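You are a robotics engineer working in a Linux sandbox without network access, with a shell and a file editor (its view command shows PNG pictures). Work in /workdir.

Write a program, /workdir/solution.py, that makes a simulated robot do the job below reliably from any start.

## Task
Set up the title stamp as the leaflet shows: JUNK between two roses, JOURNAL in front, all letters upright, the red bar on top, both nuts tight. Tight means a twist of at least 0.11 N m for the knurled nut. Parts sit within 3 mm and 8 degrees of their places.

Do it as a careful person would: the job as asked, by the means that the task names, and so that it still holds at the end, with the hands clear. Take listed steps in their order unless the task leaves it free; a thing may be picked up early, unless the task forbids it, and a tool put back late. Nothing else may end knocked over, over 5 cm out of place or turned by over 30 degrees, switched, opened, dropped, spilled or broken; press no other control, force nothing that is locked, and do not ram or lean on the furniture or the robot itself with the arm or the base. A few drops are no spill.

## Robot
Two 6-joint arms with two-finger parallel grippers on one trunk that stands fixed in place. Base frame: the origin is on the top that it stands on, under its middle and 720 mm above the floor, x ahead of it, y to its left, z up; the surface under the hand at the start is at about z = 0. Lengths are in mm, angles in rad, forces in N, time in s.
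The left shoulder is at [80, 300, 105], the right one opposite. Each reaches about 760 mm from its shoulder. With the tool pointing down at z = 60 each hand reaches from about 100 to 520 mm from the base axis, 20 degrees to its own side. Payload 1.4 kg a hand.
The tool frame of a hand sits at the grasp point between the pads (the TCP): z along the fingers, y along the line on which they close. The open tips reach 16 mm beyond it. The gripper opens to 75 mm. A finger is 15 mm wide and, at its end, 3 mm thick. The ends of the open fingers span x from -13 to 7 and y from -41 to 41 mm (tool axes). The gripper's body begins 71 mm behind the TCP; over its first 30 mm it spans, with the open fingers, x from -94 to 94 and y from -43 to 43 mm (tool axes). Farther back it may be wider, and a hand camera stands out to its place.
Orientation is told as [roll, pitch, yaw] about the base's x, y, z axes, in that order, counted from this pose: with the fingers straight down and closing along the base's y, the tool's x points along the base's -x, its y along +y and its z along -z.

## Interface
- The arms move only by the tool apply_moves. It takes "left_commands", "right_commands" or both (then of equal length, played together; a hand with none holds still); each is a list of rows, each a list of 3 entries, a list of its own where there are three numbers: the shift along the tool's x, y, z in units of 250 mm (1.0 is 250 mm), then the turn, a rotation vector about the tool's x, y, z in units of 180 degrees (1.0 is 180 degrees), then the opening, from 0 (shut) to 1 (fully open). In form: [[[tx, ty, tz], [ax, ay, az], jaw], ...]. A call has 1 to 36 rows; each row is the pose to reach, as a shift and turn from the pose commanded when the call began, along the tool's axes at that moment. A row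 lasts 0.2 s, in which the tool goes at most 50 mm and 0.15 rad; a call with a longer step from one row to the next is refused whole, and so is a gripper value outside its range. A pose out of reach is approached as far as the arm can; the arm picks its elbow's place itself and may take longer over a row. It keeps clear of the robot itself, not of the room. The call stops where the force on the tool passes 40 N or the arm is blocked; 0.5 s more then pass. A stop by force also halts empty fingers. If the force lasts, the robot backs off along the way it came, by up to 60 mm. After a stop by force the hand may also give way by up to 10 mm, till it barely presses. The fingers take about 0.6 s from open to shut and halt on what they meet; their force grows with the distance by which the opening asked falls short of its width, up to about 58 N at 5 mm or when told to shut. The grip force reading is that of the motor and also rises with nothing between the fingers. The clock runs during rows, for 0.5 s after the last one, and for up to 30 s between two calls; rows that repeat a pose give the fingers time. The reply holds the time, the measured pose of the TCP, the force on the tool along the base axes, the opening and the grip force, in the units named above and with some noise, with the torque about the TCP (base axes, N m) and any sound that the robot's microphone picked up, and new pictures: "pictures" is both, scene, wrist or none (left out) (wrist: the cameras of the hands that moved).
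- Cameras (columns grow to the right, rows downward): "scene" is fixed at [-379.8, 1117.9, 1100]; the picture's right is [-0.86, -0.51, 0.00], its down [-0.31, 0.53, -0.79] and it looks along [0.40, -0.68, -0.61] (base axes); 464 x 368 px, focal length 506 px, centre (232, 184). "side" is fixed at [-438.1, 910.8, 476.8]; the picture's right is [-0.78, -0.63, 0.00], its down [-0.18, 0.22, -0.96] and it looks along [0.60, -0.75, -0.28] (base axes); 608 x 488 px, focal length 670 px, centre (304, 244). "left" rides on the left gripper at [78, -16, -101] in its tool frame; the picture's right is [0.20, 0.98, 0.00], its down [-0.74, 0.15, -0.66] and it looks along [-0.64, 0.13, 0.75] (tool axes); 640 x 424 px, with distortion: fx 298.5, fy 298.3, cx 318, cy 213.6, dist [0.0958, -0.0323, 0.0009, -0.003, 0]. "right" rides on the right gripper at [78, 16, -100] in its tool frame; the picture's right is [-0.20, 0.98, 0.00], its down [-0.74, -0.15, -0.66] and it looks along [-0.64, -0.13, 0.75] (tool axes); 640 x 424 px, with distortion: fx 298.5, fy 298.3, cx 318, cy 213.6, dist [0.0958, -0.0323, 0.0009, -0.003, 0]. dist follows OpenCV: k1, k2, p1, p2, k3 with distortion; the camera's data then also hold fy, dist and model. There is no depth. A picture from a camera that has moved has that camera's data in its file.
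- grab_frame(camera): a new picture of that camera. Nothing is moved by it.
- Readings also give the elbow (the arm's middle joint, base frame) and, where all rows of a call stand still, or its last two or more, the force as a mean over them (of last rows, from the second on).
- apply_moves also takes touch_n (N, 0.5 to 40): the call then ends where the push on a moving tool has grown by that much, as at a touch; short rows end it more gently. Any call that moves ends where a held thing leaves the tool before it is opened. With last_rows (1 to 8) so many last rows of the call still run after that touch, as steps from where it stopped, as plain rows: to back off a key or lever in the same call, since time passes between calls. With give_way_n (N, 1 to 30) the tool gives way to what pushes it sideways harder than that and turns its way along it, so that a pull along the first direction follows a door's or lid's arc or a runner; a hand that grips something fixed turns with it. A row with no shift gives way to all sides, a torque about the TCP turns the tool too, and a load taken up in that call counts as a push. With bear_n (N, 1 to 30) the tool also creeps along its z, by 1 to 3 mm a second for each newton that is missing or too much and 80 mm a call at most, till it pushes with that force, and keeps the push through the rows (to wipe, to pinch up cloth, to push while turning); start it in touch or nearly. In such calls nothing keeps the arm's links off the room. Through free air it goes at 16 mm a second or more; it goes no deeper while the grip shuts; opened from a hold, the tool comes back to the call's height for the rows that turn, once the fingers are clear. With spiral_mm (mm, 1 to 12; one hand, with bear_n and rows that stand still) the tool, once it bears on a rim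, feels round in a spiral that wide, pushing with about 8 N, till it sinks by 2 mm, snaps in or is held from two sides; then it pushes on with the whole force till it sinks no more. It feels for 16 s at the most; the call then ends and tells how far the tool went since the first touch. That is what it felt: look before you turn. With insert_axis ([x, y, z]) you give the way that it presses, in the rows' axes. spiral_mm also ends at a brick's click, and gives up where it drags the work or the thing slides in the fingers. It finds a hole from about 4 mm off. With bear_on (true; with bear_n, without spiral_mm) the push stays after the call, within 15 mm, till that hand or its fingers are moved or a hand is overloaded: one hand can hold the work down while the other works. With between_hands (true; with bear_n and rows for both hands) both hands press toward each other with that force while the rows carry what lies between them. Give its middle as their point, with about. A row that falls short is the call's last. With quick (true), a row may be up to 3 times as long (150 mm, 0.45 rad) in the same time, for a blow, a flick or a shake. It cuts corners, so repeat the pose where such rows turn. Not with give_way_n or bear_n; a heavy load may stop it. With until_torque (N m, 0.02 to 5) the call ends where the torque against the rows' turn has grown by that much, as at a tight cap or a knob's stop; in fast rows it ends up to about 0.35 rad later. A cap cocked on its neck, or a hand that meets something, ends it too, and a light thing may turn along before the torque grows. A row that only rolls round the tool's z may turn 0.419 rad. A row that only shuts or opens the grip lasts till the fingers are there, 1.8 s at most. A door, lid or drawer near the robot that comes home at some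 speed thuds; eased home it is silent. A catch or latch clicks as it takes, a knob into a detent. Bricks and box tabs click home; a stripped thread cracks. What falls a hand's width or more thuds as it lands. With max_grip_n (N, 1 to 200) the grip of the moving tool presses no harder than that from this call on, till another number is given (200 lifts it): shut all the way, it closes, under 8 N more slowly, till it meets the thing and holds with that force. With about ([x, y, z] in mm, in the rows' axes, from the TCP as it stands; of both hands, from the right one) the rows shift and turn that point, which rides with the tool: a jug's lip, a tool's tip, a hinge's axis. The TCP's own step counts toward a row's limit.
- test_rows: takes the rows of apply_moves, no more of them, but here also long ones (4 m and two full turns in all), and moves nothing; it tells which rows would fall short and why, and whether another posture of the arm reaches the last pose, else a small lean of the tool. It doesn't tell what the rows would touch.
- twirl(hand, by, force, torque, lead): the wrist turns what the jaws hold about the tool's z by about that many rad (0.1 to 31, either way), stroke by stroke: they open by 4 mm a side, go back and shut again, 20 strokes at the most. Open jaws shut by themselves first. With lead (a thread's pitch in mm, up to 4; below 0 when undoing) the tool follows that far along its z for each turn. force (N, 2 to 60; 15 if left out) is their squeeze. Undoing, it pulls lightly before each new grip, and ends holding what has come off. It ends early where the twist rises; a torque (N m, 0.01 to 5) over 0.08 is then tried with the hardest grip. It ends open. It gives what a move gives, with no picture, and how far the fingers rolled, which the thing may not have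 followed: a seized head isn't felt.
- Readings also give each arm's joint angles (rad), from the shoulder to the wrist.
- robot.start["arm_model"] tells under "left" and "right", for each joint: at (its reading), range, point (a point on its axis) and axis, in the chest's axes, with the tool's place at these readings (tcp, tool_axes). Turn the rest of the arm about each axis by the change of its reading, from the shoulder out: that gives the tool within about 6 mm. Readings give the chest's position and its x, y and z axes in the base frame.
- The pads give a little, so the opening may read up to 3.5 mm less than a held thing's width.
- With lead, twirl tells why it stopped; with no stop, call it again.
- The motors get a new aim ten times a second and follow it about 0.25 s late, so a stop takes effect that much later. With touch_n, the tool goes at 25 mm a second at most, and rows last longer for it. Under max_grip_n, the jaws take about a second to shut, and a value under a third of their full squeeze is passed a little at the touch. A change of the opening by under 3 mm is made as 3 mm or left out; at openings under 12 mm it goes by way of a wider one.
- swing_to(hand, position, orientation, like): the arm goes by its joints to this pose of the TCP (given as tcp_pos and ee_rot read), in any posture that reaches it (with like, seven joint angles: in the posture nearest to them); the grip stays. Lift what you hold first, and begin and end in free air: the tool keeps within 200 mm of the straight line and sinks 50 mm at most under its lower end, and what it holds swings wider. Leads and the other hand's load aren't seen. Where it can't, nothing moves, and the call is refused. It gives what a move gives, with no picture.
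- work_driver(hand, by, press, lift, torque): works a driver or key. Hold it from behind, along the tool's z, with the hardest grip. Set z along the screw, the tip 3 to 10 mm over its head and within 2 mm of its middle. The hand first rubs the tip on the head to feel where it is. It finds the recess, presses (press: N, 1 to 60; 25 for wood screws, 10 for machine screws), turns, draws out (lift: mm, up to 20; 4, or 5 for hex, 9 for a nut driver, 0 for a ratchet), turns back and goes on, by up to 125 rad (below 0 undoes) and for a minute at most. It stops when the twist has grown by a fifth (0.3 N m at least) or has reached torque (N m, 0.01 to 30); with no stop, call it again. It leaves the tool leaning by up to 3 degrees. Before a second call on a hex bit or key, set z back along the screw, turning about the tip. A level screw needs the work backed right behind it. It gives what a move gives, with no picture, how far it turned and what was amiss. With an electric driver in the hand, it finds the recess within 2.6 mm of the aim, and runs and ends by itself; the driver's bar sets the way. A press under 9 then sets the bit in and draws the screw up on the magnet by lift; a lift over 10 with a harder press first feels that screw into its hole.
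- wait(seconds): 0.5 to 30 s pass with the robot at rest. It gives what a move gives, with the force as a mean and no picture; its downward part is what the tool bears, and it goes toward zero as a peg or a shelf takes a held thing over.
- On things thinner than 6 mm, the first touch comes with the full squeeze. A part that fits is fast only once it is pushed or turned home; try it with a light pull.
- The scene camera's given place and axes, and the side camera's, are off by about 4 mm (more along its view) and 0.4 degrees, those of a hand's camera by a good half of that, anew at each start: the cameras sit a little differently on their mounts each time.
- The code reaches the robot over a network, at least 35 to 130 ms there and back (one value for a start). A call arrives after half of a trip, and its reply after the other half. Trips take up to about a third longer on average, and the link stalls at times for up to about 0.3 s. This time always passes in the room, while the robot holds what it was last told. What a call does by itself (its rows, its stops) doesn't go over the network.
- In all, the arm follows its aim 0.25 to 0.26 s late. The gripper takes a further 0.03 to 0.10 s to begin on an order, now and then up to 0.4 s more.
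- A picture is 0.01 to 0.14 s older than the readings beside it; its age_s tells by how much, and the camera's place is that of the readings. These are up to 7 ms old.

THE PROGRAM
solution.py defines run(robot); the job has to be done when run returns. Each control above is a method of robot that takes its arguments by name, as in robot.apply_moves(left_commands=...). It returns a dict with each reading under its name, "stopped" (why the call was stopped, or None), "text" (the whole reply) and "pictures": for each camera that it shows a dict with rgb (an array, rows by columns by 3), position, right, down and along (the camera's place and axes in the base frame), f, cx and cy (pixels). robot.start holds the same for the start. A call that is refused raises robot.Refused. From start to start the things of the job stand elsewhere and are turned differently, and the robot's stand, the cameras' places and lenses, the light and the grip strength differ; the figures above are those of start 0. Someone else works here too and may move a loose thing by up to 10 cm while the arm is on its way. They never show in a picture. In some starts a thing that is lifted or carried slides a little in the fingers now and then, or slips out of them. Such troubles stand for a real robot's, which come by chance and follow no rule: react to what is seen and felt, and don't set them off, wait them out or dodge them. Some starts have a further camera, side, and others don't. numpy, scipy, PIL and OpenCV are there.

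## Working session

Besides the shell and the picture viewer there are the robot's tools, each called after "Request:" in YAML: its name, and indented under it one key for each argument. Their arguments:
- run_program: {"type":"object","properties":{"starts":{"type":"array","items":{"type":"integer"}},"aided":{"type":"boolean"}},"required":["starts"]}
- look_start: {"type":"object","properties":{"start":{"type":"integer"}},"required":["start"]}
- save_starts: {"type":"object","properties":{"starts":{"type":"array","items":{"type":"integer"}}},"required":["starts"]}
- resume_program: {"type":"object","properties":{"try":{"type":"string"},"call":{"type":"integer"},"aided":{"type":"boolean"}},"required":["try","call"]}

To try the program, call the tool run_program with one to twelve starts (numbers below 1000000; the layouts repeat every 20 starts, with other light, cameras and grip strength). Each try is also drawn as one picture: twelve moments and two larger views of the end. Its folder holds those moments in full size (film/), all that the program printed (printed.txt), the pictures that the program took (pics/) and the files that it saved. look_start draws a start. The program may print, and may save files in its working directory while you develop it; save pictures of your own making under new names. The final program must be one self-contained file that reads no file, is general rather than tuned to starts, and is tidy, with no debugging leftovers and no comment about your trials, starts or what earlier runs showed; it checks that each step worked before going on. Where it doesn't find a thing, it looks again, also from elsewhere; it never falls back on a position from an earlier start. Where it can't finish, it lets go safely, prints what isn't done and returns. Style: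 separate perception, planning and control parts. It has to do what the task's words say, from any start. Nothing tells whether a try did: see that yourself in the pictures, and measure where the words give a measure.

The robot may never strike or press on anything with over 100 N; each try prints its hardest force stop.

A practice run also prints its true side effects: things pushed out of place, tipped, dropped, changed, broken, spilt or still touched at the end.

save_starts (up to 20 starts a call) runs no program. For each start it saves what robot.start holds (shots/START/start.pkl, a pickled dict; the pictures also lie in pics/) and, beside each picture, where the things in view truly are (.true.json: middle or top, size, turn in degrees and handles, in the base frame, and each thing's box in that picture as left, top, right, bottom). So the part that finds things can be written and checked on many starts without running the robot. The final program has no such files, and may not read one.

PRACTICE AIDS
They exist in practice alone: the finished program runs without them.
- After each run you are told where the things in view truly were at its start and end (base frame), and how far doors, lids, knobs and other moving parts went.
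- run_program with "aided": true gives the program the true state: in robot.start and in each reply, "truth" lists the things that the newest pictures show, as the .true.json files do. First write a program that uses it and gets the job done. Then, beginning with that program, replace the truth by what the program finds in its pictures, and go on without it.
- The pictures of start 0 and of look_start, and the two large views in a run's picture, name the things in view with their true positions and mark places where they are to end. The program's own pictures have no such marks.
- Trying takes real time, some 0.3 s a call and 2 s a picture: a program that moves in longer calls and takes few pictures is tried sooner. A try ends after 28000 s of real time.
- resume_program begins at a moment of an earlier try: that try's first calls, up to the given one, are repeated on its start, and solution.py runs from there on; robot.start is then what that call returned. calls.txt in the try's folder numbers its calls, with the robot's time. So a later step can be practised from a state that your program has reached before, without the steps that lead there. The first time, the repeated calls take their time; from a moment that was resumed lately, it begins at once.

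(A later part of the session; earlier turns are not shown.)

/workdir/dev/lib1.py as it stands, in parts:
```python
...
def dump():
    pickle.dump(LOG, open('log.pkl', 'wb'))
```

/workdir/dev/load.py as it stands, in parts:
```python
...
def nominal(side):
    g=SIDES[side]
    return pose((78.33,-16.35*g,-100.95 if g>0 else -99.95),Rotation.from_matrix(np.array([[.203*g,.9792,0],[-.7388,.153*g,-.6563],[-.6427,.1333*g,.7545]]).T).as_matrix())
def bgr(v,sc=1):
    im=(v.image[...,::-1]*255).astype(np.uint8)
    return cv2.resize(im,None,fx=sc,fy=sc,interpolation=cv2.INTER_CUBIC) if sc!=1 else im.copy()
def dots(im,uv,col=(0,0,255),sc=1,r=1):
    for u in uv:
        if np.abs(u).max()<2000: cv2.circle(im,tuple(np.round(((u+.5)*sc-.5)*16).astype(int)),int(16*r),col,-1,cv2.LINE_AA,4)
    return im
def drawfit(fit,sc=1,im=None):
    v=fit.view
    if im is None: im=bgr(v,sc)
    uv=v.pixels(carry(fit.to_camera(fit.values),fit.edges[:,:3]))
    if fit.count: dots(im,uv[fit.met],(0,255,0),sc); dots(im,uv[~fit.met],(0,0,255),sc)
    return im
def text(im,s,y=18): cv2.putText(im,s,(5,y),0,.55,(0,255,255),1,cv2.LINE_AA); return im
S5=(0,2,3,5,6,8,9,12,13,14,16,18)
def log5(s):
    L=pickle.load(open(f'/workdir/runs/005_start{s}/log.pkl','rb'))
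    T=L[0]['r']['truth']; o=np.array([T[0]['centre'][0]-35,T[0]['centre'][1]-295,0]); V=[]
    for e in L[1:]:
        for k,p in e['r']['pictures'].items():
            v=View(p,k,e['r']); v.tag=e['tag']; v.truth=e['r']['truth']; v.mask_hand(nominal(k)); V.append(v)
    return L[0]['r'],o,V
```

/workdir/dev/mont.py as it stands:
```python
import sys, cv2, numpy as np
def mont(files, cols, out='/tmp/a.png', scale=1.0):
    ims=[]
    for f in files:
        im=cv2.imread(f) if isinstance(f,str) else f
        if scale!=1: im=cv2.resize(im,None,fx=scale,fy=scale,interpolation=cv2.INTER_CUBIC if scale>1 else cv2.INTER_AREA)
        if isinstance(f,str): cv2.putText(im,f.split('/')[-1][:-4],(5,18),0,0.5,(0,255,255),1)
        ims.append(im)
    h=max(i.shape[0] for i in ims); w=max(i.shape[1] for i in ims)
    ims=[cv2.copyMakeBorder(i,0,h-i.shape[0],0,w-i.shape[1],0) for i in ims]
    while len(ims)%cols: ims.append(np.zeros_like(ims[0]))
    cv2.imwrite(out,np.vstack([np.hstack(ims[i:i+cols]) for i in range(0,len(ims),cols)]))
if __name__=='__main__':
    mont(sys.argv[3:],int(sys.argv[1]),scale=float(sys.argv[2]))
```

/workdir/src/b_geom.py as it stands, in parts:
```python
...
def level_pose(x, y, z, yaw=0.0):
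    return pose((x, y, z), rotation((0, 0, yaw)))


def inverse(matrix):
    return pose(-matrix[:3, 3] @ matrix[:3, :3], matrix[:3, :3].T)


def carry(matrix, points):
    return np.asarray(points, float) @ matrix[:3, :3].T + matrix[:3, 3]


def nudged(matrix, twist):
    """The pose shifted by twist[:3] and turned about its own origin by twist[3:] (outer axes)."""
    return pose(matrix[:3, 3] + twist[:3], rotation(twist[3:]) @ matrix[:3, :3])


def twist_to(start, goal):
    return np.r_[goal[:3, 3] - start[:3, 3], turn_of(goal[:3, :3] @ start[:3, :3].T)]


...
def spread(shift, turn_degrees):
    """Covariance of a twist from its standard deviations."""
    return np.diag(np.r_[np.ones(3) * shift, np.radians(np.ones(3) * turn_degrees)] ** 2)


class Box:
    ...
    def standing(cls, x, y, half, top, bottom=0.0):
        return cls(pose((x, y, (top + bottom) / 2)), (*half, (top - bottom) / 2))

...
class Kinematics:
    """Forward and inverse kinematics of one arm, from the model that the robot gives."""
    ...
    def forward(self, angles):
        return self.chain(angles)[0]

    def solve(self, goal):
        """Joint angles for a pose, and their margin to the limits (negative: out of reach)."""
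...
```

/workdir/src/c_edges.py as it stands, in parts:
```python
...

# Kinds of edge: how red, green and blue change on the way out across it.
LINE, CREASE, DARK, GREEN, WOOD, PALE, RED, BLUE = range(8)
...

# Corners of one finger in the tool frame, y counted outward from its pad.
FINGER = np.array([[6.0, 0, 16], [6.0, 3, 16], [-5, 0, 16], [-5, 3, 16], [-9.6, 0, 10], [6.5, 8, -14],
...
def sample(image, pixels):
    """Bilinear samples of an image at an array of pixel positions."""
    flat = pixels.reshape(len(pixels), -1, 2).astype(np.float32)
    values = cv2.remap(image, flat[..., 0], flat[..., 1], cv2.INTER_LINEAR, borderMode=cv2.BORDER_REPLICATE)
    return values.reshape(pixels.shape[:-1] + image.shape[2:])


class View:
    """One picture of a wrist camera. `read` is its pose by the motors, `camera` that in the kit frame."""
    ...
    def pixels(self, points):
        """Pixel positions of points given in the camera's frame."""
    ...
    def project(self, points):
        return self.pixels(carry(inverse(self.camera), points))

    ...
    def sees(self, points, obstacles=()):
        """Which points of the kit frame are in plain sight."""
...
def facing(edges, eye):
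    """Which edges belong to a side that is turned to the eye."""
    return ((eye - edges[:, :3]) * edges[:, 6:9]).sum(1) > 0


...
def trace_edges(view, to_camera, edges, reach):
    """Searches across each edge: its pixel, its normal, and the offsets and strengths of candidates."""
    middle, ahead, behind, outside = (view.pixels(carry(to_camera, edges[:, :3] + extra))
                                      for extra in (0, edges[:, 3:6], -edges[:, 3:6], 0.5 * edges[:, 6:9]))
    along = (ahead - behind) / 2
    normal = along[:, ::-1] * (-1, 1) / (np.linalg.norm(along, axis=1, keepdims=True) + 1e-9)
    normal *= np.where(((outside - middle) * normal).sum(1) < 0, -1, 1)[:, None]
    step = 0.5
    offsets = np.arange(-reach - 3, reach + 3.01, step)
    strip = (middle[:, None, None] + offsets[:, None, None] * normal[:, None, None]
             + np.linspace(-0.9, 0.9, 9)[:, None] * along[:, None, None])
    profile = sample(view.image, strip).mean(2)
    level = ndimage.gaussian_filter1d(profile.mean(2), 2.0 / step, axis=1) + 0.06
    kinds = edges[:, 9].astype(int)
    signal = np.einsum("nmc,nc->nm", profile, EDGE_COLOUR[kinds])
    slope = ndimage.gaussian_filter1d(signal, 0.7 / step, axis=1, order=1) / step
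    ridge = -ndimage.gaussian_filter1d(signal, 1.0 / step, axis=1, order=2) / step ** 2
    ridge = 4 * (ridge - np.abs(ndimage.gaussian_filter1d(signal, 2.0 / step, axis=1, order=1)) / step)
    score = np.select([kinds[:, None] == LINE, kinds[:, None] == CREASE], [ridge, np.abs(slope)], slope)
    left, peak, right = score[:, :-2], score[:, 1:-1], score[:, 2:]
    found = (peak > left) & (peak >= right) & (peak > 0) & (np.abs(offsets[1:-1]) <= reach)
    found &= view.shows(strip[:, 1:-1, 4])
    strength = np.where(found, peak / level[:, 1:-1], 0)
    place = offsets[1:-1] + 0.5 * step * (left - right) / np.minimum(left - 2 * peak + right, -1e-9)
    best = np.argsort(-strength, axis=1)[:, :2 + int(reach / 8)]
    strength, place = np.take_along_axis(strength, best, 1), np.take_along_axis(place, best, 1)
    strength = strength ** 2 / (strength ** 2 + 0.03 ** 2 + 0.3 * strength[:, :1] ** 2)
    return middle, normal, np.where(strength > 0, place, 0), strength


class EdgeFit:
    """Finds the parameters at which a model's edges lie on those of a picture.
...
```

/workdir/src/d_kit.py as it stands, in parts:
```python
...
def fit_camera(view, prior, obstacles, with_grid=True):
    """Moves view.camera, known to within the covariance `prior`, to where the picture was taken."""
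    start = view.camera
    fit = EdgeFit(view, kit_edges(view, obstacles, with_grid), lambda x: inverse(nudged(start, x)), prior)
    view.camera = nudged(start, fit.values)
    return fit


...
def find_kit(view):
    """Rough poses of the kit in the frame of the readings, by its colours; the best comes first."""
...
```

View /tmp/a.png

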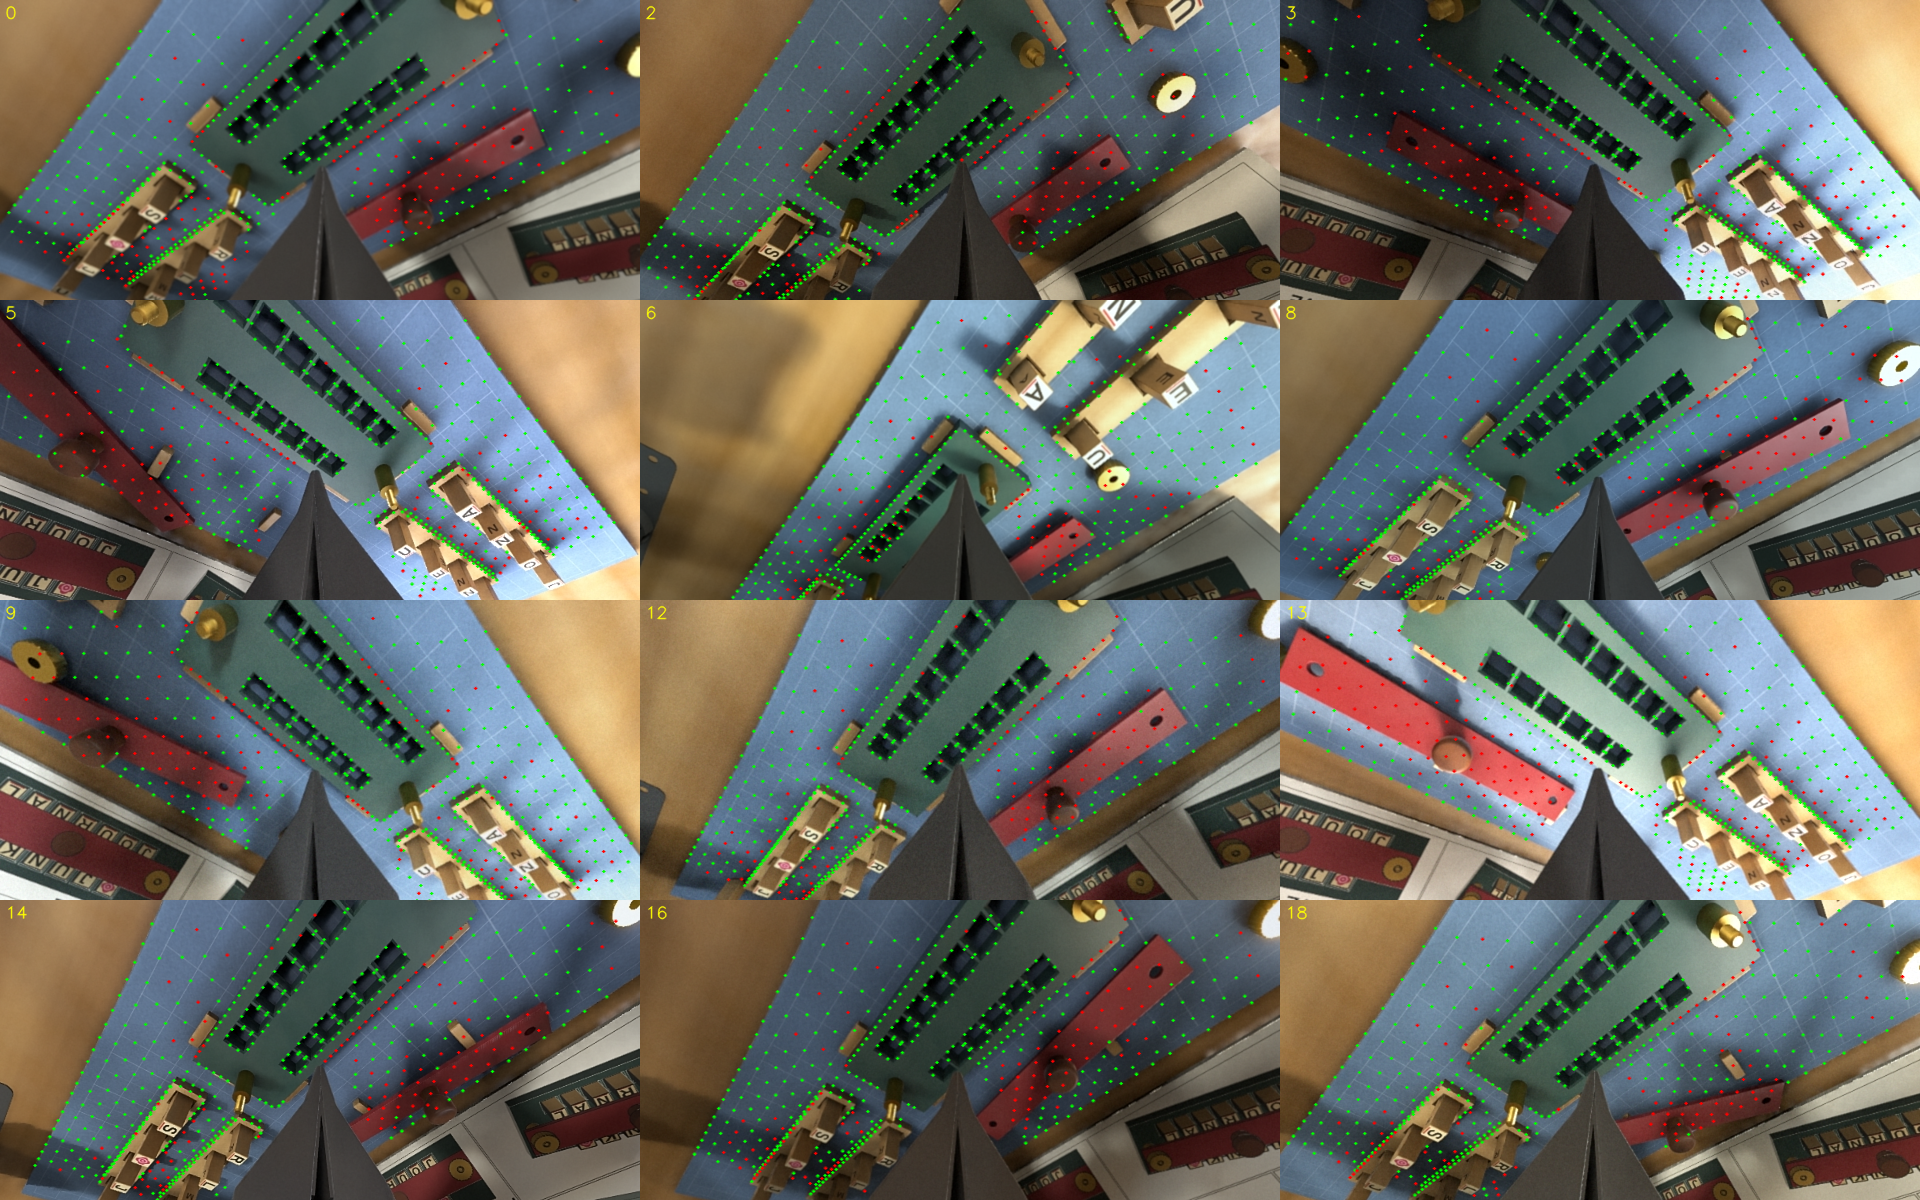

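```bash
cd /workdir; python3 - <<'E'
s=open('src/c_edges.py').read()
old=s[s.index("# Kinds of edge"):s.index("# Corners of one finger")]
new='''# Kinds of edge, named after what lies inside: how the logarithms of red, green and blue change on
# the way out. A line is a light stroke on the mat; a crease may go either way.
LINE, CREASE, DARK, GREEN, WOOD, PALE, RED, BLUE = range(8)
EDGE_COLOUR = np.array([[0, 0, 0], [0, 0, 0], [.33, .34, .33], [0, -1, 1], [-.5, 0, .5],
                        [-.2, -.3, -.5], [-.5, .5, 0], [.5, 0, -.5]], np.float32)

'''
s=s.replace(old,new)
old=s[s.index("    signal = np.einsum"):s.index("    left, peak, right")]
new='''    grey = profile.mean(2)
    ridge = 4 * (-ndimage.gaussian_filter1d(grey, 1.0 / step, axis=1, order=2) / step
                 - np.abs(ndimage.gaussian_filter1d(grey, 2.0 / step, axis=1, order=1))) / step
    slope = np.sqrt((ndimage.gaussian_filter1d(profile, 0.7 / step, axis=1, order=1) ** 2).mean(2)) / step
    score = np.where(kinds[:, None] == LINE, ridge, slope)
    tint = np.einsum("nmc,nc->nm", np.log(profile + 0.04), EDGE_COLOUR[kinds])
    change = ndimage.gaussian_filter1d(tint, 1.0 / step, axis=1, order=1)[:, 1:-1] / step
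    plausible = np.where(kinds[:, None] <= CREASE, 1, np.clip(change / 0.015, 0, 1))
'''
s=s.replace(old,new).replace("strength = np.where(found, peak / level[:, 1:-1], 0)","strength = np.where(found, plausible * peak / level[:, 1:-1], 0)")
open('src/c_edges.py','w').write(s)
E
cat >> src/d_kit.py <<'E'
class Tracker:
    """Kalman filter for how one arm's readings differ from the truth.

    Its state: the kit's pose, each joint's offset and how that changes with the joint's angle,
    the camera's offset on its mount, and each joint's play, which is forgotten as the joint moves.
    """
    KIT, OFFSET, SLOPE, MOUNT, PLAY = (slice(6 * i, 6 * i + 6) for i in range(5))
    PLAY_SPREAD = np.radians([0.2, 0.15, 0.15, 0.2, 0.2, 0.3])

    def __init__(self, kinematics, kit):
        self.kinematics, self.kit = kinematics, kit
        self.angles = self.middle = kinematics.rest
        self.state = np.zeros(30)
        self.covariance = np.diag(np.r_[np.diag(spread((25, 25, 3), (0.3, 0.3, 4))), np.radians([1.5] * 6) ** 2,
                                        [0.008 ** 2] * 6, np.diag(spread(2.5, 0.3)), self.PLAY_SPREAD ** 2])

    def correct(self, read, angles, state=None):
        """The true pose, in the kit frame, of something on the hand with this pose by the readings."""
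        state = self.state if state is None else state
        error = state[self.OFFSET] + state[self.SLOPE] * (angles - self.middle) + state[self.PLAY]
        bend = self.kinematics.forward(angles + error) @ inverse(self.kinematics.forward(angles))
        return inverse(nudged(self.kit, state[self.KIT])) @ bend @ read

    def camera(self, read, angles, state=None):
        state = self.state if state is None else state
        return self.correct(read, angles, state) @ nudged(np.eye(4), state[self.MOUNT])

    def _linearised(self, read, angles):
        guess = self.camera(read, angles)
        columns = [twist_to(guess, self.camera(read, angles, self.state + d)) for d in 1e-4 * np.eye(30)]
        return guess, np.transpose(columns) / 1e-4

    def predict(self, read, angles):
        """The camera's likely pose at these readings, and its covariance."""
        keep = np.ones(30)
        keep[self.PLAY] = 0.8 * np.exp(-np.abs(angles - self.angles) / 0.03)
        self.state, self.angles = self.state * keep, angles
        self.covariance = self.covariance * np.outer(keep, keep)
        self.covariance[self.PLAY, self.PLAY] += np.diag((1 - keep[self.PLAY] ** 2) * self.PLAY_SPREAD ** 2)
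        guess, jacobian = self._linearised(read, angles)
        return guess, jacobian @ self.covariance @ jacobian.T

    def learn(self, read, angles, camera, noise):
        before = self.state
        for _ in range(2):
            guess, jacobian = self._linearised(read, angles)
            gain = self.covariance @ jacobian.T @ np.linalg.inv(jacobian @ self.covariance @ jacobian.T + noise)
            self.state = before + gain @ (twist_to(guess, camera) + jacobian @ (self.state - before))
        self.covariance = self.covariance - gain @ jacobian @ self.covariance
        self.covariance = (self.covariance + self.covariance.T) / 2


def lock_on(view, kinematics):
    """A tracker from a first view of the holder, or None if the kit isn't found in it."""
    best = None
    for kit in find_kit(view)[:3]:
        view.camera = inverse(kit) @ view.read
        lever = np.eye(6)
        lever[:3, 3:] = np.cross(np.eye(3), view.camera[:3, :3] @ (0, 0.3, -1) * view.camera[2, 3]).T
        fit = fit_camera(view, lever @ spread((4, 4, 7), (2.5, 2.5, 1.5)) @ lever.T, [], with_grid=False)
        if fit.count and (best is None or fit.score > best[0].score):
            best = fit, kit, view.camera
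    if best is None:
        return None
    fit, kit, view.camera = best
    pockets = fit.met[fit.edges[:, 9] == DARK]
    if fit.support < 0.6 or pockets.sum() < 50 or pockets.mean() < 0.7:
        return None
    fit = fit_camera(view, spread(2, 0.6), [])
    tracker = Tracker(kinematics, kit)
    angles = view.angles[kinematics.joints]
    tracker.predict(view.read, angles)
    tracker.learn(view.read, angles, view.camera, 4 * fit.covariance + spread(0.1, 0.03))
    view.fitted = True
    return tracker


def locate(view, tracker, obstacles):
    """Sets view.camera from the readings and the picture; view.fitted tells if the picture helped."""
    angles = view.angles[tracker.kinematics.joints]
    guess, covariance = tracker.predict(view.read, angles)
    view.camera = guess
    fit = fit_camera(view, 2 * covariance + spread(0.5, 0.15), obstacles)
    view.fitted = fit.count >= 30 and fit.support >= 0.35
    if view.fitted:
        tracker.learn(view.read, angles, view.camera, 4 * fit.covariance + spread(0.1, 0.03))
    else:
        view.camera = guess
    return fit


E
cat > /tmp/t2.py <<'E'
exec(open('/workdir/dev/load.py').read())
ims=[]; out={}; inn=[]; fits=[]
for s in S5:
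    st,o,V=log5(s)
    ob=[Box.standing(x,y,(8,8),48) for x,y in SLOTS]
    for side in SIDES:
        k=Kinematics(st,side); W=[v for v in V if v.side==side]; W=W[1:]+W[:1]
        tr=lock_on(W[0],k); assert tr
        line=f'{s} {side:5}'
        for v in W[1:]:
            import copy
            t2=copy.deepcopy(tr); g,c=t2.predict(v.read,v.angles[k.joints])
            f=locate(v,tr,ob); d=twist_to(g,v.camera); inn.append(d); fits.append(f)
            line+=' | %.2f %3d m%4.1f %3.1f %3.1f'%(f.support,f.count,np.sqrt(d@np.linalg.solve(c,d)/6),np.linalg.norm(d[:3]),np.degrees(np.linalg.norm(d[3:])))
            if s in(13,) : ims.append(text(drawfit(f)[:300],str(s)))
        print(line)
        out[s,side]=[(v.tag,v.read,v.angles[k.joints],v.camera) for v in W]
pickle.dump(out,open('/tmp/poses5.pkl','wb'))
mont(ims,3)
E
time python3 /tmp/t2.py
```

```text
0 left  | 0.81 265 m 0.5 2.3 0.4 | 0.74 241 m 0.7 4.3 0.2 | 0.67 205 m 0.4 0.7 0.2 | 0.72 192 m 0.9 1.0 0.4 | 0.69 237 m 0.3 0.4 0.1 | 0.70 368 m 0.3 0.5 0.1
0 right | 0.79 270 m 0.5 2.9 0.4 | 0.81 254 m 0.9 3.6 0.4 | 0.72 232 m 0.3 0.5 0.1 | 0.77 222 m 0.7 1.2 0.4 | 0.77 338 m 0.4 0.7 0.1 | 0.82 421 m 0.5 0.8 0.2
2 left  | 0.88 286 m 0.4 5.8 0.2 | 0.86 290 m 0.7 3.2 0.5 | 0.80 259 m 0.5 0.9 0.2 | 0.83 241 m 0.5 0.8 0.3 | 0.75 301 m 0.4 0.6 0.1 | 0.85 423 m 0.6 1.3 0.2
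2 right | 0.79 267 m 0.8 4.2 0.5 | 0.80 250 m 0.6 3.1 0.3 | 0.74 239 m 0.4 0.5 0.2 | 0.73 209 m 1.0 1.3 0.5 | 0.75 290 m 0.7 1.2 0.2 | 0.78 422 m 0.4 0.5 0.2
3 left  | 0.84 272 m 0.6 4.4 0.6 | 0.81 246 m 0.4 1.6 0.3 | 0.75 244 m 0.4 0.9 0.3 | 0.79 215 m 0.6 1.5 0.5 | 0.77 364 m 0.3 0.8 0.2 | 0.80 383 m 0.6 1.0 0.2
3 right | 0.83 279 m 0.8 9.6 0.5 | 0.84 274 m 0.5 3.3 0.2 | 0.75 241 m 0.6 0.7 0.3 | 0.79 213 m 1.1 1.2 0.5 | 0.73 201 m 0.3 0.4 0.2 | 0.76 405 m 0.5 0.7 0.2
5 left  | 0.89 308 m 0.6 2.8 0.6 | 0.82 251 m 0.7 2.9 0.6 | 0.75 234 m 0.4 0.7 0.2 | 0.83 238 m 0.6 0.6 0.5 | 0.74 304 m 0.2 0.1 0.1 | 0.82 417 m 0.5 0.9 0.2
5 right | 0.79 271 m 0.6 2.4 0.4 | 0.79 244 m 0.2 1.2 0.2 | 0.70 220 m 0.4 0.4 0.2 | 0.76 205 m 0.7 1.1 0.4 | 0.78 294 m 0.2 0.5 0.0 | 0.81 430 m 0.2 0.5 0.1Traceback (most recent call last):
  File "/tmp/t2.py", line 8, in <module>
    tr=lock_on(W[0],k); assert tr
                               ^^
AssertionError

real	0m8.626s
user	0m14.752s
sys	0m0.251s
```

View /tmp/a.png

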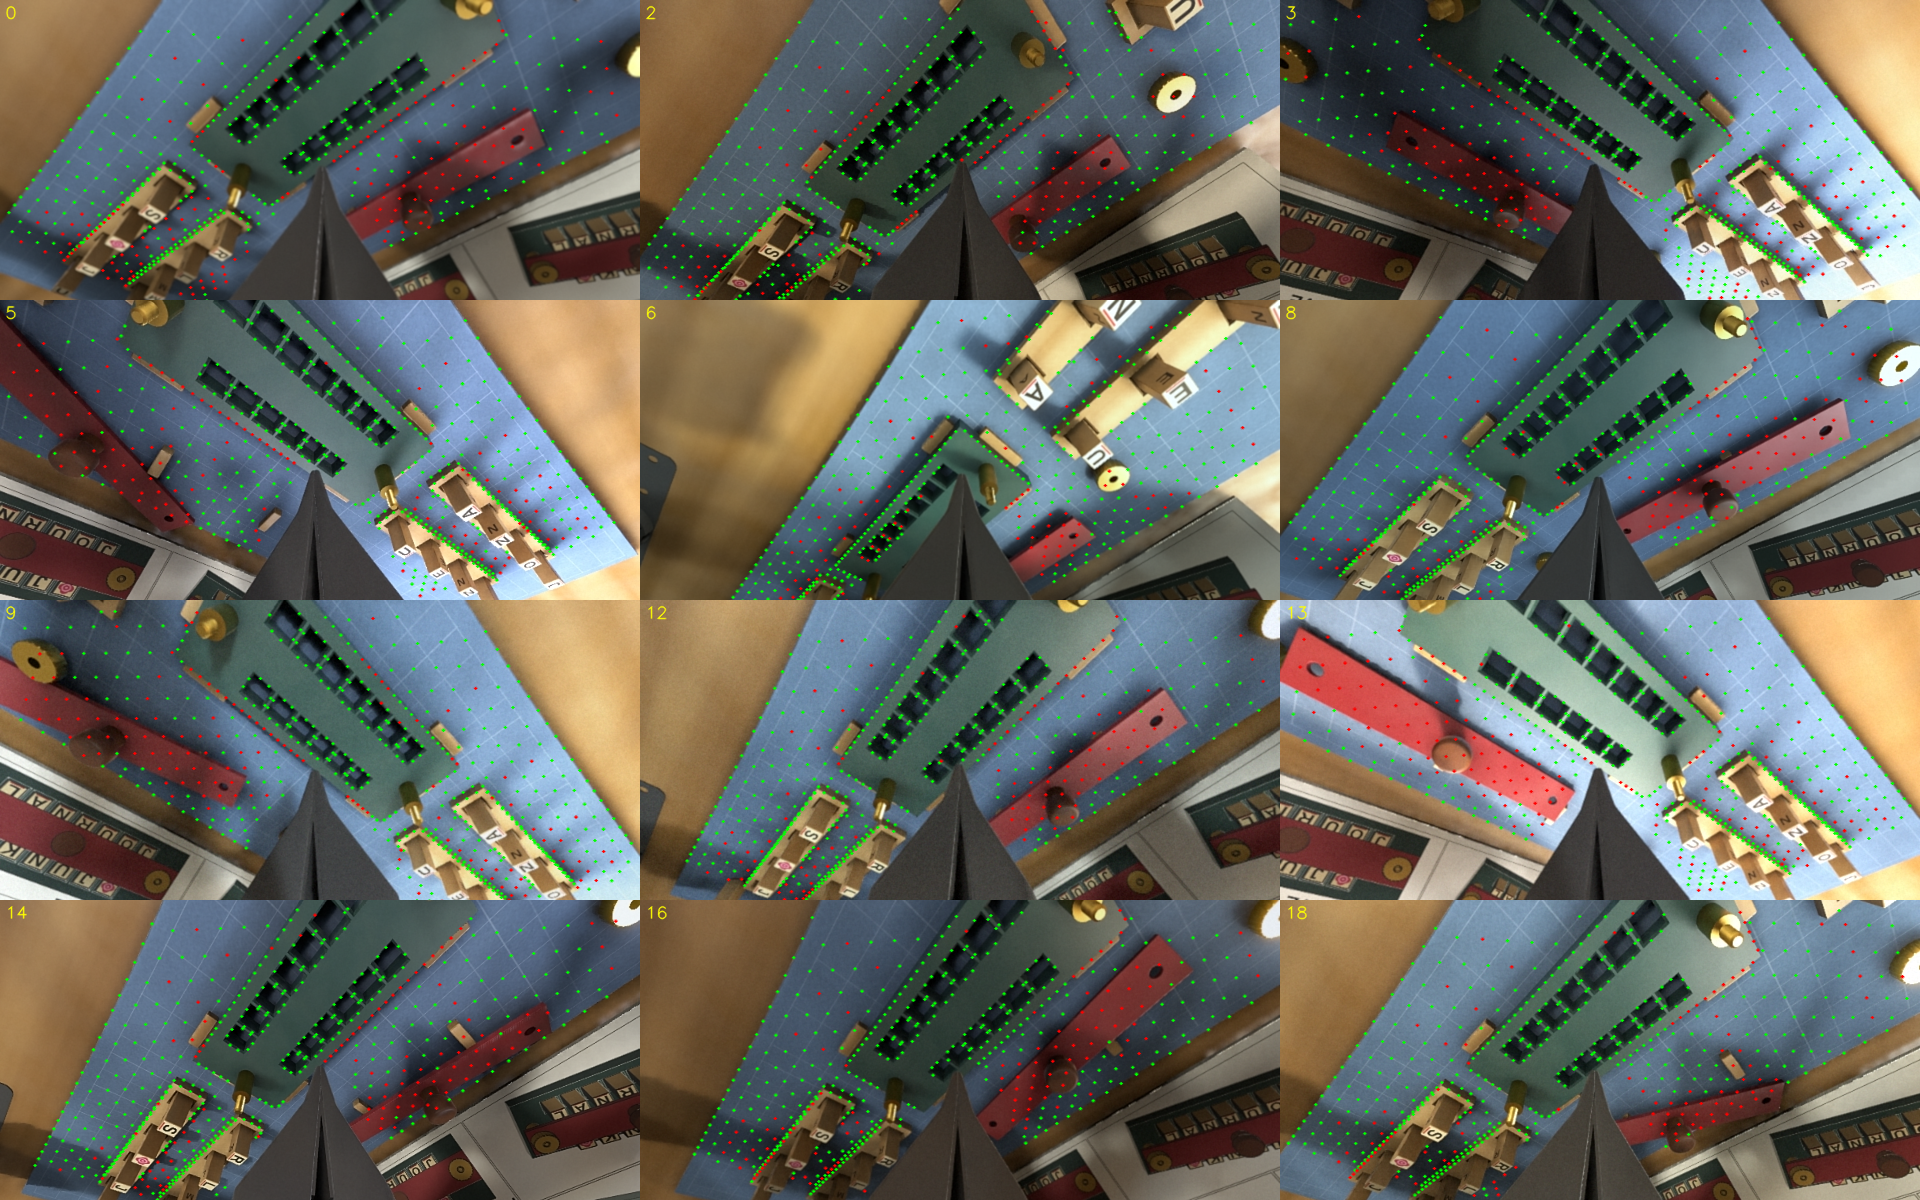

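```bash
cd /workdir; sed -i 's/pockets.sum() < 50/pockets.sum() < 30/' src/d_kit.py; cat > /tmp/t2.py <<'E'
exec(open('/workdir/dev/load.py').read())
import copy, collections
out={}; inn=[]; G=collections.defaultdict(list); sup=[]
for s in S5:
    st,o,V=log5(s)
    ob=[Box.standing(x,y,(8,8),48) for x,y in SLOTS]
    for side in SIDES:
        k=Kinematics(st,side); W=[v for v in V if v.side==side]; W=W[1:]+W[:1]
        tr=lock_on(W[0],k)
        if not tr: print('no lock',s,side); continue
        for v in W[1:]:
            t2=copy.deepcopy(tr); g,c=t2.predict(v.read,v.angles[k.joints])
            f=locate(v,tr,ob); d=twist_to(g,v.camera); inn.append(np.sqrt(d@np.linalg.solve(c,d)/6)); sup.append((f.support,f.count))
            E=f.edges; T=inverse(v.camera)
            mid,n,pl,stg=trace_edges(v,T,E,3)
            scale=((v.project(E[:,:3]+E[:,6:9])-mid)*n).sum(1)
            near=facing(E,v.camera[:3,3])
            for e,p,g_,sc,nr in zip(E,pl[:,0],stg[:,0],scale,near):
                kd=int(e[9]); 
                key=(kd,round(e[2]),tuple(e[6:8].astype(int).tolist()), bool(nr)) if kd not in(LINE,) else (kd,6,tuple(e[6:8].astype(int).tolist()),True)
                if kd==BLUE or kd==LINE or True: G[key].append((p/sc if g_>.3 else np.nan,p))
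        out[s,side]=[(v.tag,v.read,v.angles[k.joints],v.camera) for v in W]
pickle.dump(out,open('/tmp/poses5.pkl','wb'))
print('mahal',np.percentile(inn,[50,90,100]),'sup',np.percentile(sup,[0,5,50],axis=0).T)
for k in sorted(G):
    a=np.array(G[k]); ok=~np.isnan(a[:,0])
    if ok.sum()>20: print(k,len(a),'%.2f  mm %.2f  px %.2f  iqr %.2f'%(ok.mean(),np.median(a[ok,0]),np.median(a[ok,1]),np.subtract(*np.percentile(a[ok,1],[75,25]))))
E
time python3 /tmp/t2.py
```

```text
mahal [0.58 0.94 1.35] sup [[  0.63   0.69   0.78]
 [178.   205.3  263.5 ]]
(0, 6, (0, 1), True) 14943 0.69  mm 0.01  px 0.01  iqr 0.44
(0, 6, (1, 0), True) 17803 0.79  mm 0.04  px 0.05  iqr 0.32
(1, 15, (-1, 0), True) 2171 1.00  mm 0.18  px 0.26  iqr 0.17
(1, 15, (0, -1), True) 68 1.00  mm 0.28  px 0.42  iqr 0.16
(1, 15, (0, 1), True) 84 1.00  mm 0.10  px 0.11  iqr 0.22
(1, 15, (1, 0), False) 64 1.00  mm 0.05  px 0.07  iqr 0.14
(1, 15, (1, 0), True) 224 1.00  mm 0.12  px 0.18  iqr 0.15
(1, 22, (-1, 0), True) 692 0.99  mm 0.23  px 0.27  iqr 0.20
(1, 22, (0, -1), True) 234 1.00  mm 0.13  px 0.17  iqr 0.14
(1, 22, (0, 1), True) 207 1.00  mm -0.08  px -0.13  iqr 0.19
(2, 22, (-1, 0), False) 150 0.97  mm -1.23  px -1.40  iqr 1.09
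(2, 22, (-1, 0), True) 454 1.00  mm -0.13  px -0.16  iqr 0.70
(2, 22, (0, -1), False) 259 1.00  mm -0.20  px -0.15  iqr 2.57
(2, 22, (0, -1), True) 223 1.00  mm -0.08  px -0.10  iqr 0.45
(2, 22, (0, 1), False) 211 1.00  mm -0.18  px -0.17  iqr 2.51
(2, 22, (0, 1), True) 270 1.00  mm 0.02  px 0.03  iqr 0.55
(2, 22, (1, 0), False) 506 1.00  mm 0.11  px 0.20  iqr 0.33
(3, 22, (-1, 0), False) 584 0.69  mm 0.22  px 0.26  iqr 0.28
(3, 22, (0, -1), False) 106 0.96  mm -0.05  px -0.07  iqr 0.21
(3, 22, (0, 1), False) 104 0.85  mm -0.11  px -0.15  iqr 0.28
(3, 22, (1, 0), False) 1251 0.67  mm -0.07  px -0.14  iqr 0.18
(4, 6, (-1, 0), True) 2194 0.97  mm -0.03  px -0.05  iqr 1.68
(4, 6, (0, -1), True) 69 1.00  mm 0.08  px 0.10  iqr 0.27
(4, 6, (0, 1), True) 85 0.99  mm -0.10  px -0.10  iqr 0.89
(4, 6, (1, 0), False) 65 1.00  mm 0.07  px 0.11  iqr 0.24
(4, 6, (1, 0), True) 228 1.00  mm 0.01  px 0.01  iqr 0.13
(4, 15, (-1, 0), False) 627 1.00  mm 0.26  px 0.41  iqr 0.13
(4, 15, (0, -1), False) 80 1.00  mm 0.26  px 0.42  iqr 0.12
(4, 15, (0, 1), False) 92 1.00  mm 0.03  px 0.05  iqr 0.12
(4, 15, (1, 0), False) 1844 1.00  mm 0.04  px 0.07  iqr 0.20
(4, 15, (1, 0), True) 71 1.00  mm 0.04  px 0.06  iqr 0.10
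(7, 6, (-1, 0), False) 1117 1.00  mm -0.30  px -0.34  iqr 0.27
(7, 6, (-1, 0), True) 442 1.00  mm -0.15  px -0.21  iqr 0.46
(7, 6, (0, -1), False) 241 1.00  mm -0.20  px -0.23  iqr 0.35
(7, 6, (0, 1), False) 286 1.00  mm -0.23  px -0.24  iqr 0.24
(7, 6, (1, 0), False) 3532 0.98  mm -0.23  px -0.19  iqr 0.25
real	0m23.079s
user	0m40.626s
sys	0m0.330s
```

```bash
cd /workdir; sed -i 's/^GRID_X, GRID_Y = .*/GRID_X, GRID_Y = np.arange(-84.9, 160, 20), np.arange(-379.9, 381, 20)/' src/a_head.py; cat > /tmp/t3.py <<'E'
exec(open('/workdir/dev/load.py').read())
st,o,V=log5(13)
a=View(st['pictures']['left'],'left',st); b=[v for v in V if v.side=='left'][3]
ims=[]
for v in (a,b):
    v.image=v.image**.7
    im=bgr(v,4)
    for sg in (1,-1):
        for p,q in (((6,3.1,13),(6.3,7.1,-10)),((6.55,9.2,-17),(6.55,23.8,-52)),((-9.6,-.1,10),(-59,2.7,-45)),((6,0,16),(6,3,16)),((-5,0,16),(-5,3,16))):
            P=(np.linspace(p,q,6)+(0,v.opening/2,0))*(1,sg,1)
            dots(im,v.pixels(carry(inverse(nominal('left')),P)),(0,255,0),4,1.5)
    ims.append(im)
o=np.hstack([ims[0][520:1300,520:1040],ims[0][520:1300,1480:1960],ims[1][520:1300,1000:1600]])
cv2.imwrite('/tmp/a.png',o); print(a.opening,b.opening)
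E
python3 /tmp/t3.py
```

```text
74.9 0.0
```

View /tmp/a.png

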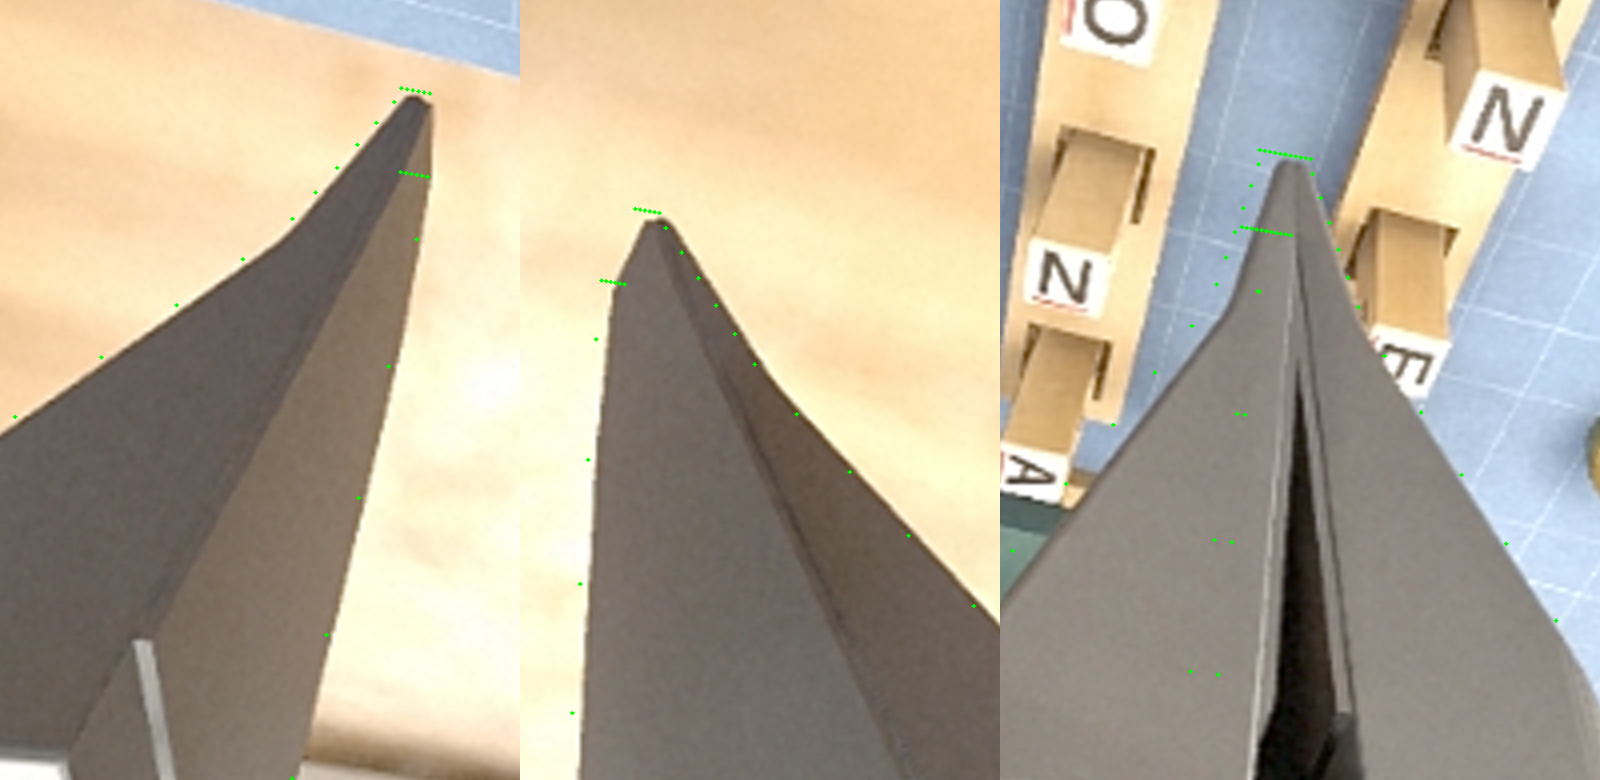

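```bash
cd /workdir; cat > /tmp/t4.py <<'E'
exec(open('/workdir/dev/load.py').read())
from scipy.optimize import least_squares
from scipy.sparse import lil_matrix
H=[]
for s in S5:
    st,o,V=log5(s)
    for side in SIDES:
        W=[View(st['pictures'][side],side,st)]+[v for v in V if v.side==side][:5]
        for v in W: v.free[:]=1
        H.append((side,W))
# lines: x,y at two fixed z
Z=[(13,-10),(-18,-48),(6,-18),(-18,-42)]
p0=np.array([6,3.1,6.3,7.1, 6.55,9.6,6.55,22.1, -13.2,.1,-34.7,1.3, -34.7,1.3,-56.3,2.5, 5.5,15.3])
OUT=[(0,1,0),(0,1,0),(0,-1,0),(0,-1,0)]
def model(p,w):
    rows=[];ids=[]
    for sg in (1,-1):
        for i in range(4 if w>40 else 2):
            a=np.array([p[4*i],sg*(p[4*i+1]+w/2),Z[i][0]]); b=np.array([p[4*i+2],sg*(p[4*i+3]+w/2),Z[i][1]])
            for t in (np.arange(6)+.5)/6: rows.append([*(a+(b-a)*t),*((b-a)/12),0,sg*OUT[i][1],0,CREASE]); ids.append(i)
        for t in (1.0,1.6): rows.append([p[16],sg*(w/2+t),p[17],0,.3,0,0,0,1,CREASE]); ids.append(4)
    return np.array(rows),np.array(ids)
X=np.zeros((len(H),6)); p=p0.copy(); SD=np.r_[2,2,3,np.radians([.25]*3)]
def mount(side,x): return nominal(side)@nudged(np.eye(4),x)
for it in range(4):
    obs=[]
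    for h,(side,W) in enumerate(H):
        if it==0:
            cov=np.diag(SD**2)
            f=EdgeFit(W[0],model(p,W[0].opening)[0],lambda x:inverse(mount(side,x)),cov); X[h]=f.values
        for v in W:
            E,ids=model(p,v.opening); mid,n,pl,stg=trace_edges(v,inverse(mount(side,X[h])),E,3 if it<2 else 2)
            ok=stg[:,0]>.4
            obs.append((h,v,ok,(mid+pl[:,:1]*n)[ok],n[ok],ids[ok]))
    def res(z):
        p=z[:18]; X=z[18:].reshape(-1,6)*SD; r=[]; M={}
        for h,v,ok,uv,n,ids in obs:
            if v.opening not in M: M[v.opening]=model(p,v.opening)[0]
            r.append(((v.pixels(carry(inverse(mount(v.side,X[h])),M[v.opening][ok,:3]))-uv)*n).sum(1)/.3)
        return np.concatenate(r+[z[18:],(p-p0)/3])
    n=sum(o[2].sum() for o in obs); S=lil_matrix((n+6*len(H)+18,18+6*len(H)),dtype=int); S[:,:18]=1; k=0
    for h,v,ok,*_ in obs: S[k:k+ok.sum(),18+6*h:24+6*h]=1; k+=ok.sum()
    for j in range(6*len(H)): S[k+j,18+j]=1
    z=np.r_[p,(X/SD).ravel()]
    for _ in range(5):
        r=res(z); J=np.zeros((len(r),len(z)))
        for j in range(18): d=np.zeros(len(z)); d[j]=1e-3; J[:,j]=(res(z+d)-r)/1e-3
        Sd=S.toarray()
        for j in range(6):
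            d=np.zeros(len(z)); d[18+j::6]=1e-3; c=(res(z+d)-r)/1e-3; J[:,18+j::6]=c[:,None]*Sd[:,18+j::6]
        w=np.ones(len(r)); w[:n]=1/(1+(r[:n]/1.5)**2)
        z=z-np.linalg.solve((J.T*w)@J,(J.T*w)@r)
    p=z[:18]; X=z[18:].reshape(-1,6)*SD
    ids=np.concatenate([o[5] for o in obs]); r=res(z)[:n]*.3
    print(it,p,[round(float(np.median(np.abs(r[ids==i]))),2) for i in range(5)])
print(X[:,:3].mean(0),X[:,:3].std(0),np.degrees(X[:,3:].mean(0)),np.degrees(X[:,3:].std(0)))
print('L',X[::2,:3].mean(0),'R',X[1::2,:3].mean(0))
pickle.dump(X,open('/tmp/mounts.pkl','wb'))
E
time python3 /tmp/t4.py
```

```text
0 [  7.62   1.64   7.61   5.73   7.9    8.01   7.8   20.67  -9.17  -1.34 -31.14   0.04 -31.05   0.06 -53.13   1.59   8.11  12.03] [0.13, 0.13, 0.13, 0.09, 0.36]
1 [  7.69   1.57   7.64   5.69   7.89   7.98   7.89  20.54  -9.21  -1.29 -31.19   0.01 -31.11   0.05 -53.09   1.58   8.14  11.95] [0.13, 0.1, 0.13, 0.09, 0.39]
2 [  7.7    1.55   7.65   5.68   7.91   7.95   7.88  20.53  -9.19  -1.28 -31.13  -0.   -31.11   0.05 -53.05   1.58   8.1   11.98] [0.12, 0.1, 0.13, 0.08, 0.39]
3 [  7.7    1.55   7.65   5.68   7.91   7.94   7.89  20.52  -9.16  -1.28 -31.11  -0.   -31.08   0.05 -53.05   1.58   8.09  11.99] [0.12, 0.1, 0.13, 0.08, 0.39]
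[0.32 0.22 1.47] [1.4  1.57 3.21] [ 0.02 -0.01  0.06] [0.16 0.21 0.17]
L [ 1.11 -0.27  2.21] R [-0.47  0.71  0.74]
real	0m9.455s
user	0m11.704s
sys	0m0.516s
```

```bash
cd /workdir; python3 - <<'E'
s=open('/tmp/t4.py').read()
s=s.replace("    rows=[];ids=[]\n","    rows=[];ids=[]; p=p.copy(); w=w if w>5 else p[9]; p[9]=0\n").replace("-13.2,.1,","-13.2,-2.,")
open('/tmp/t4.py','w').write(s)
E
python3 /tmp/t4.py
```

```text
0 [  6.31   3.38   6.3    7.46   6.54  10.2    6.53  22.76 -13.42  -2.5  -35.43   1.39 -35.33   1.41 -57.44   2.95   6.66  15.15] [0.13, 0.11, 0.12, 0.09, 0.22]
1 [  6.27   3.42   6.24   7.51   6.5   10.25   6.45  22.85 -13.46  -2.57 -35.54   1.44 -35.52   1.46 -57.35   2.96   6.89  14.8 ] [0.12, 0.1, 0.1, 0.08, 0.2]
2 [  6.28   3.4    6.26   7.49   6.53  10.21   6.46  22.83 -13.47  -2.53 -35.48   1.42 -35.48   1.44 -57.3    2.95   6.93  14.74] [0.12, 0.1, 0.1, 0.09, 0.16]
3 [  6.28   3.4    6.26   7.49   6.53  10.21   6.46  22.82 -13.47  -2.53 -35.47   1.42 -35.48   1.44 -57.29   2.94   6.96  14.69] [0.12, 0.1, 0.1, 0.09, 0.16]
[0.31 0.08 0.05] [1.28 1.63 3.31] [ 0.02 -0.    0.05] [0.16 0.2  0.17]
L [ 0.77 -0.42  0.79] R [-0.15  0.58 -0.68]
```

```bash
cd /workdir; cat > /tmp/t5.py <<'E'
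exec(open('/workdir/dev/load.py').read())
import collections
P=pickle.load(open('/tmp/poses5.pkl','rb')); A=collections.defaultdict(list)
for s in S5:
    st,o,V=log5(s)
    for side in SIDES:
        W=[v for v in V if v.side==side]; W=W[1:]+W[:1]
        for v,(tag,_,_,cam) in zip(W,P[s,side]):
            v.camera=cam
            for t in v.truth:
                if 'stamp' not in t['name']: continue
                c=np.array(t['centre'])-o; c[2]=48
                if np.linalg.norm(c-cam[:3,3])>190: continue
                T=level_pose(*c,np.radians(t['yaw']+90)); u=np.linspace(9,-9,145)
                G=carry(T,np.stack(np.broadcast_arrays(u[:,None],u,0.),-1))
                if not v.sees(G[::36,::36].reshape(-1,3)).all(): continue
                im=sample(v.image,v.project(G)); w=np.percentile(im[24:-24,24:-24].reshape(-1,3),80,axis=0)
                A[t['name']].append(im/w)
ims=[]; M={}
for k,a in sorted(A.items()):
    m=np.mean(a,0); M[k]=m; im=cv2.resize((np.clip(m[...,::-1]*.9,0,1)*255).astype(np.uint8),None,fx=2,fy=2)
    for i in range(-8,9,2):
        x=int(145+i*16); cv2.line(im,(x,0),(x,8),(0,255,0)); cv2.line(im,(0,x),(8,x),(0,255,0))
    ims.append(text(im,k[:8]+' %d'%len(a),24))
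pickle.dump(M,open('/tmp/glyphs.pkl','wb'))
mont(ims,6)
E
python3 /tmp/t5.py
```

```text
(no output)
```

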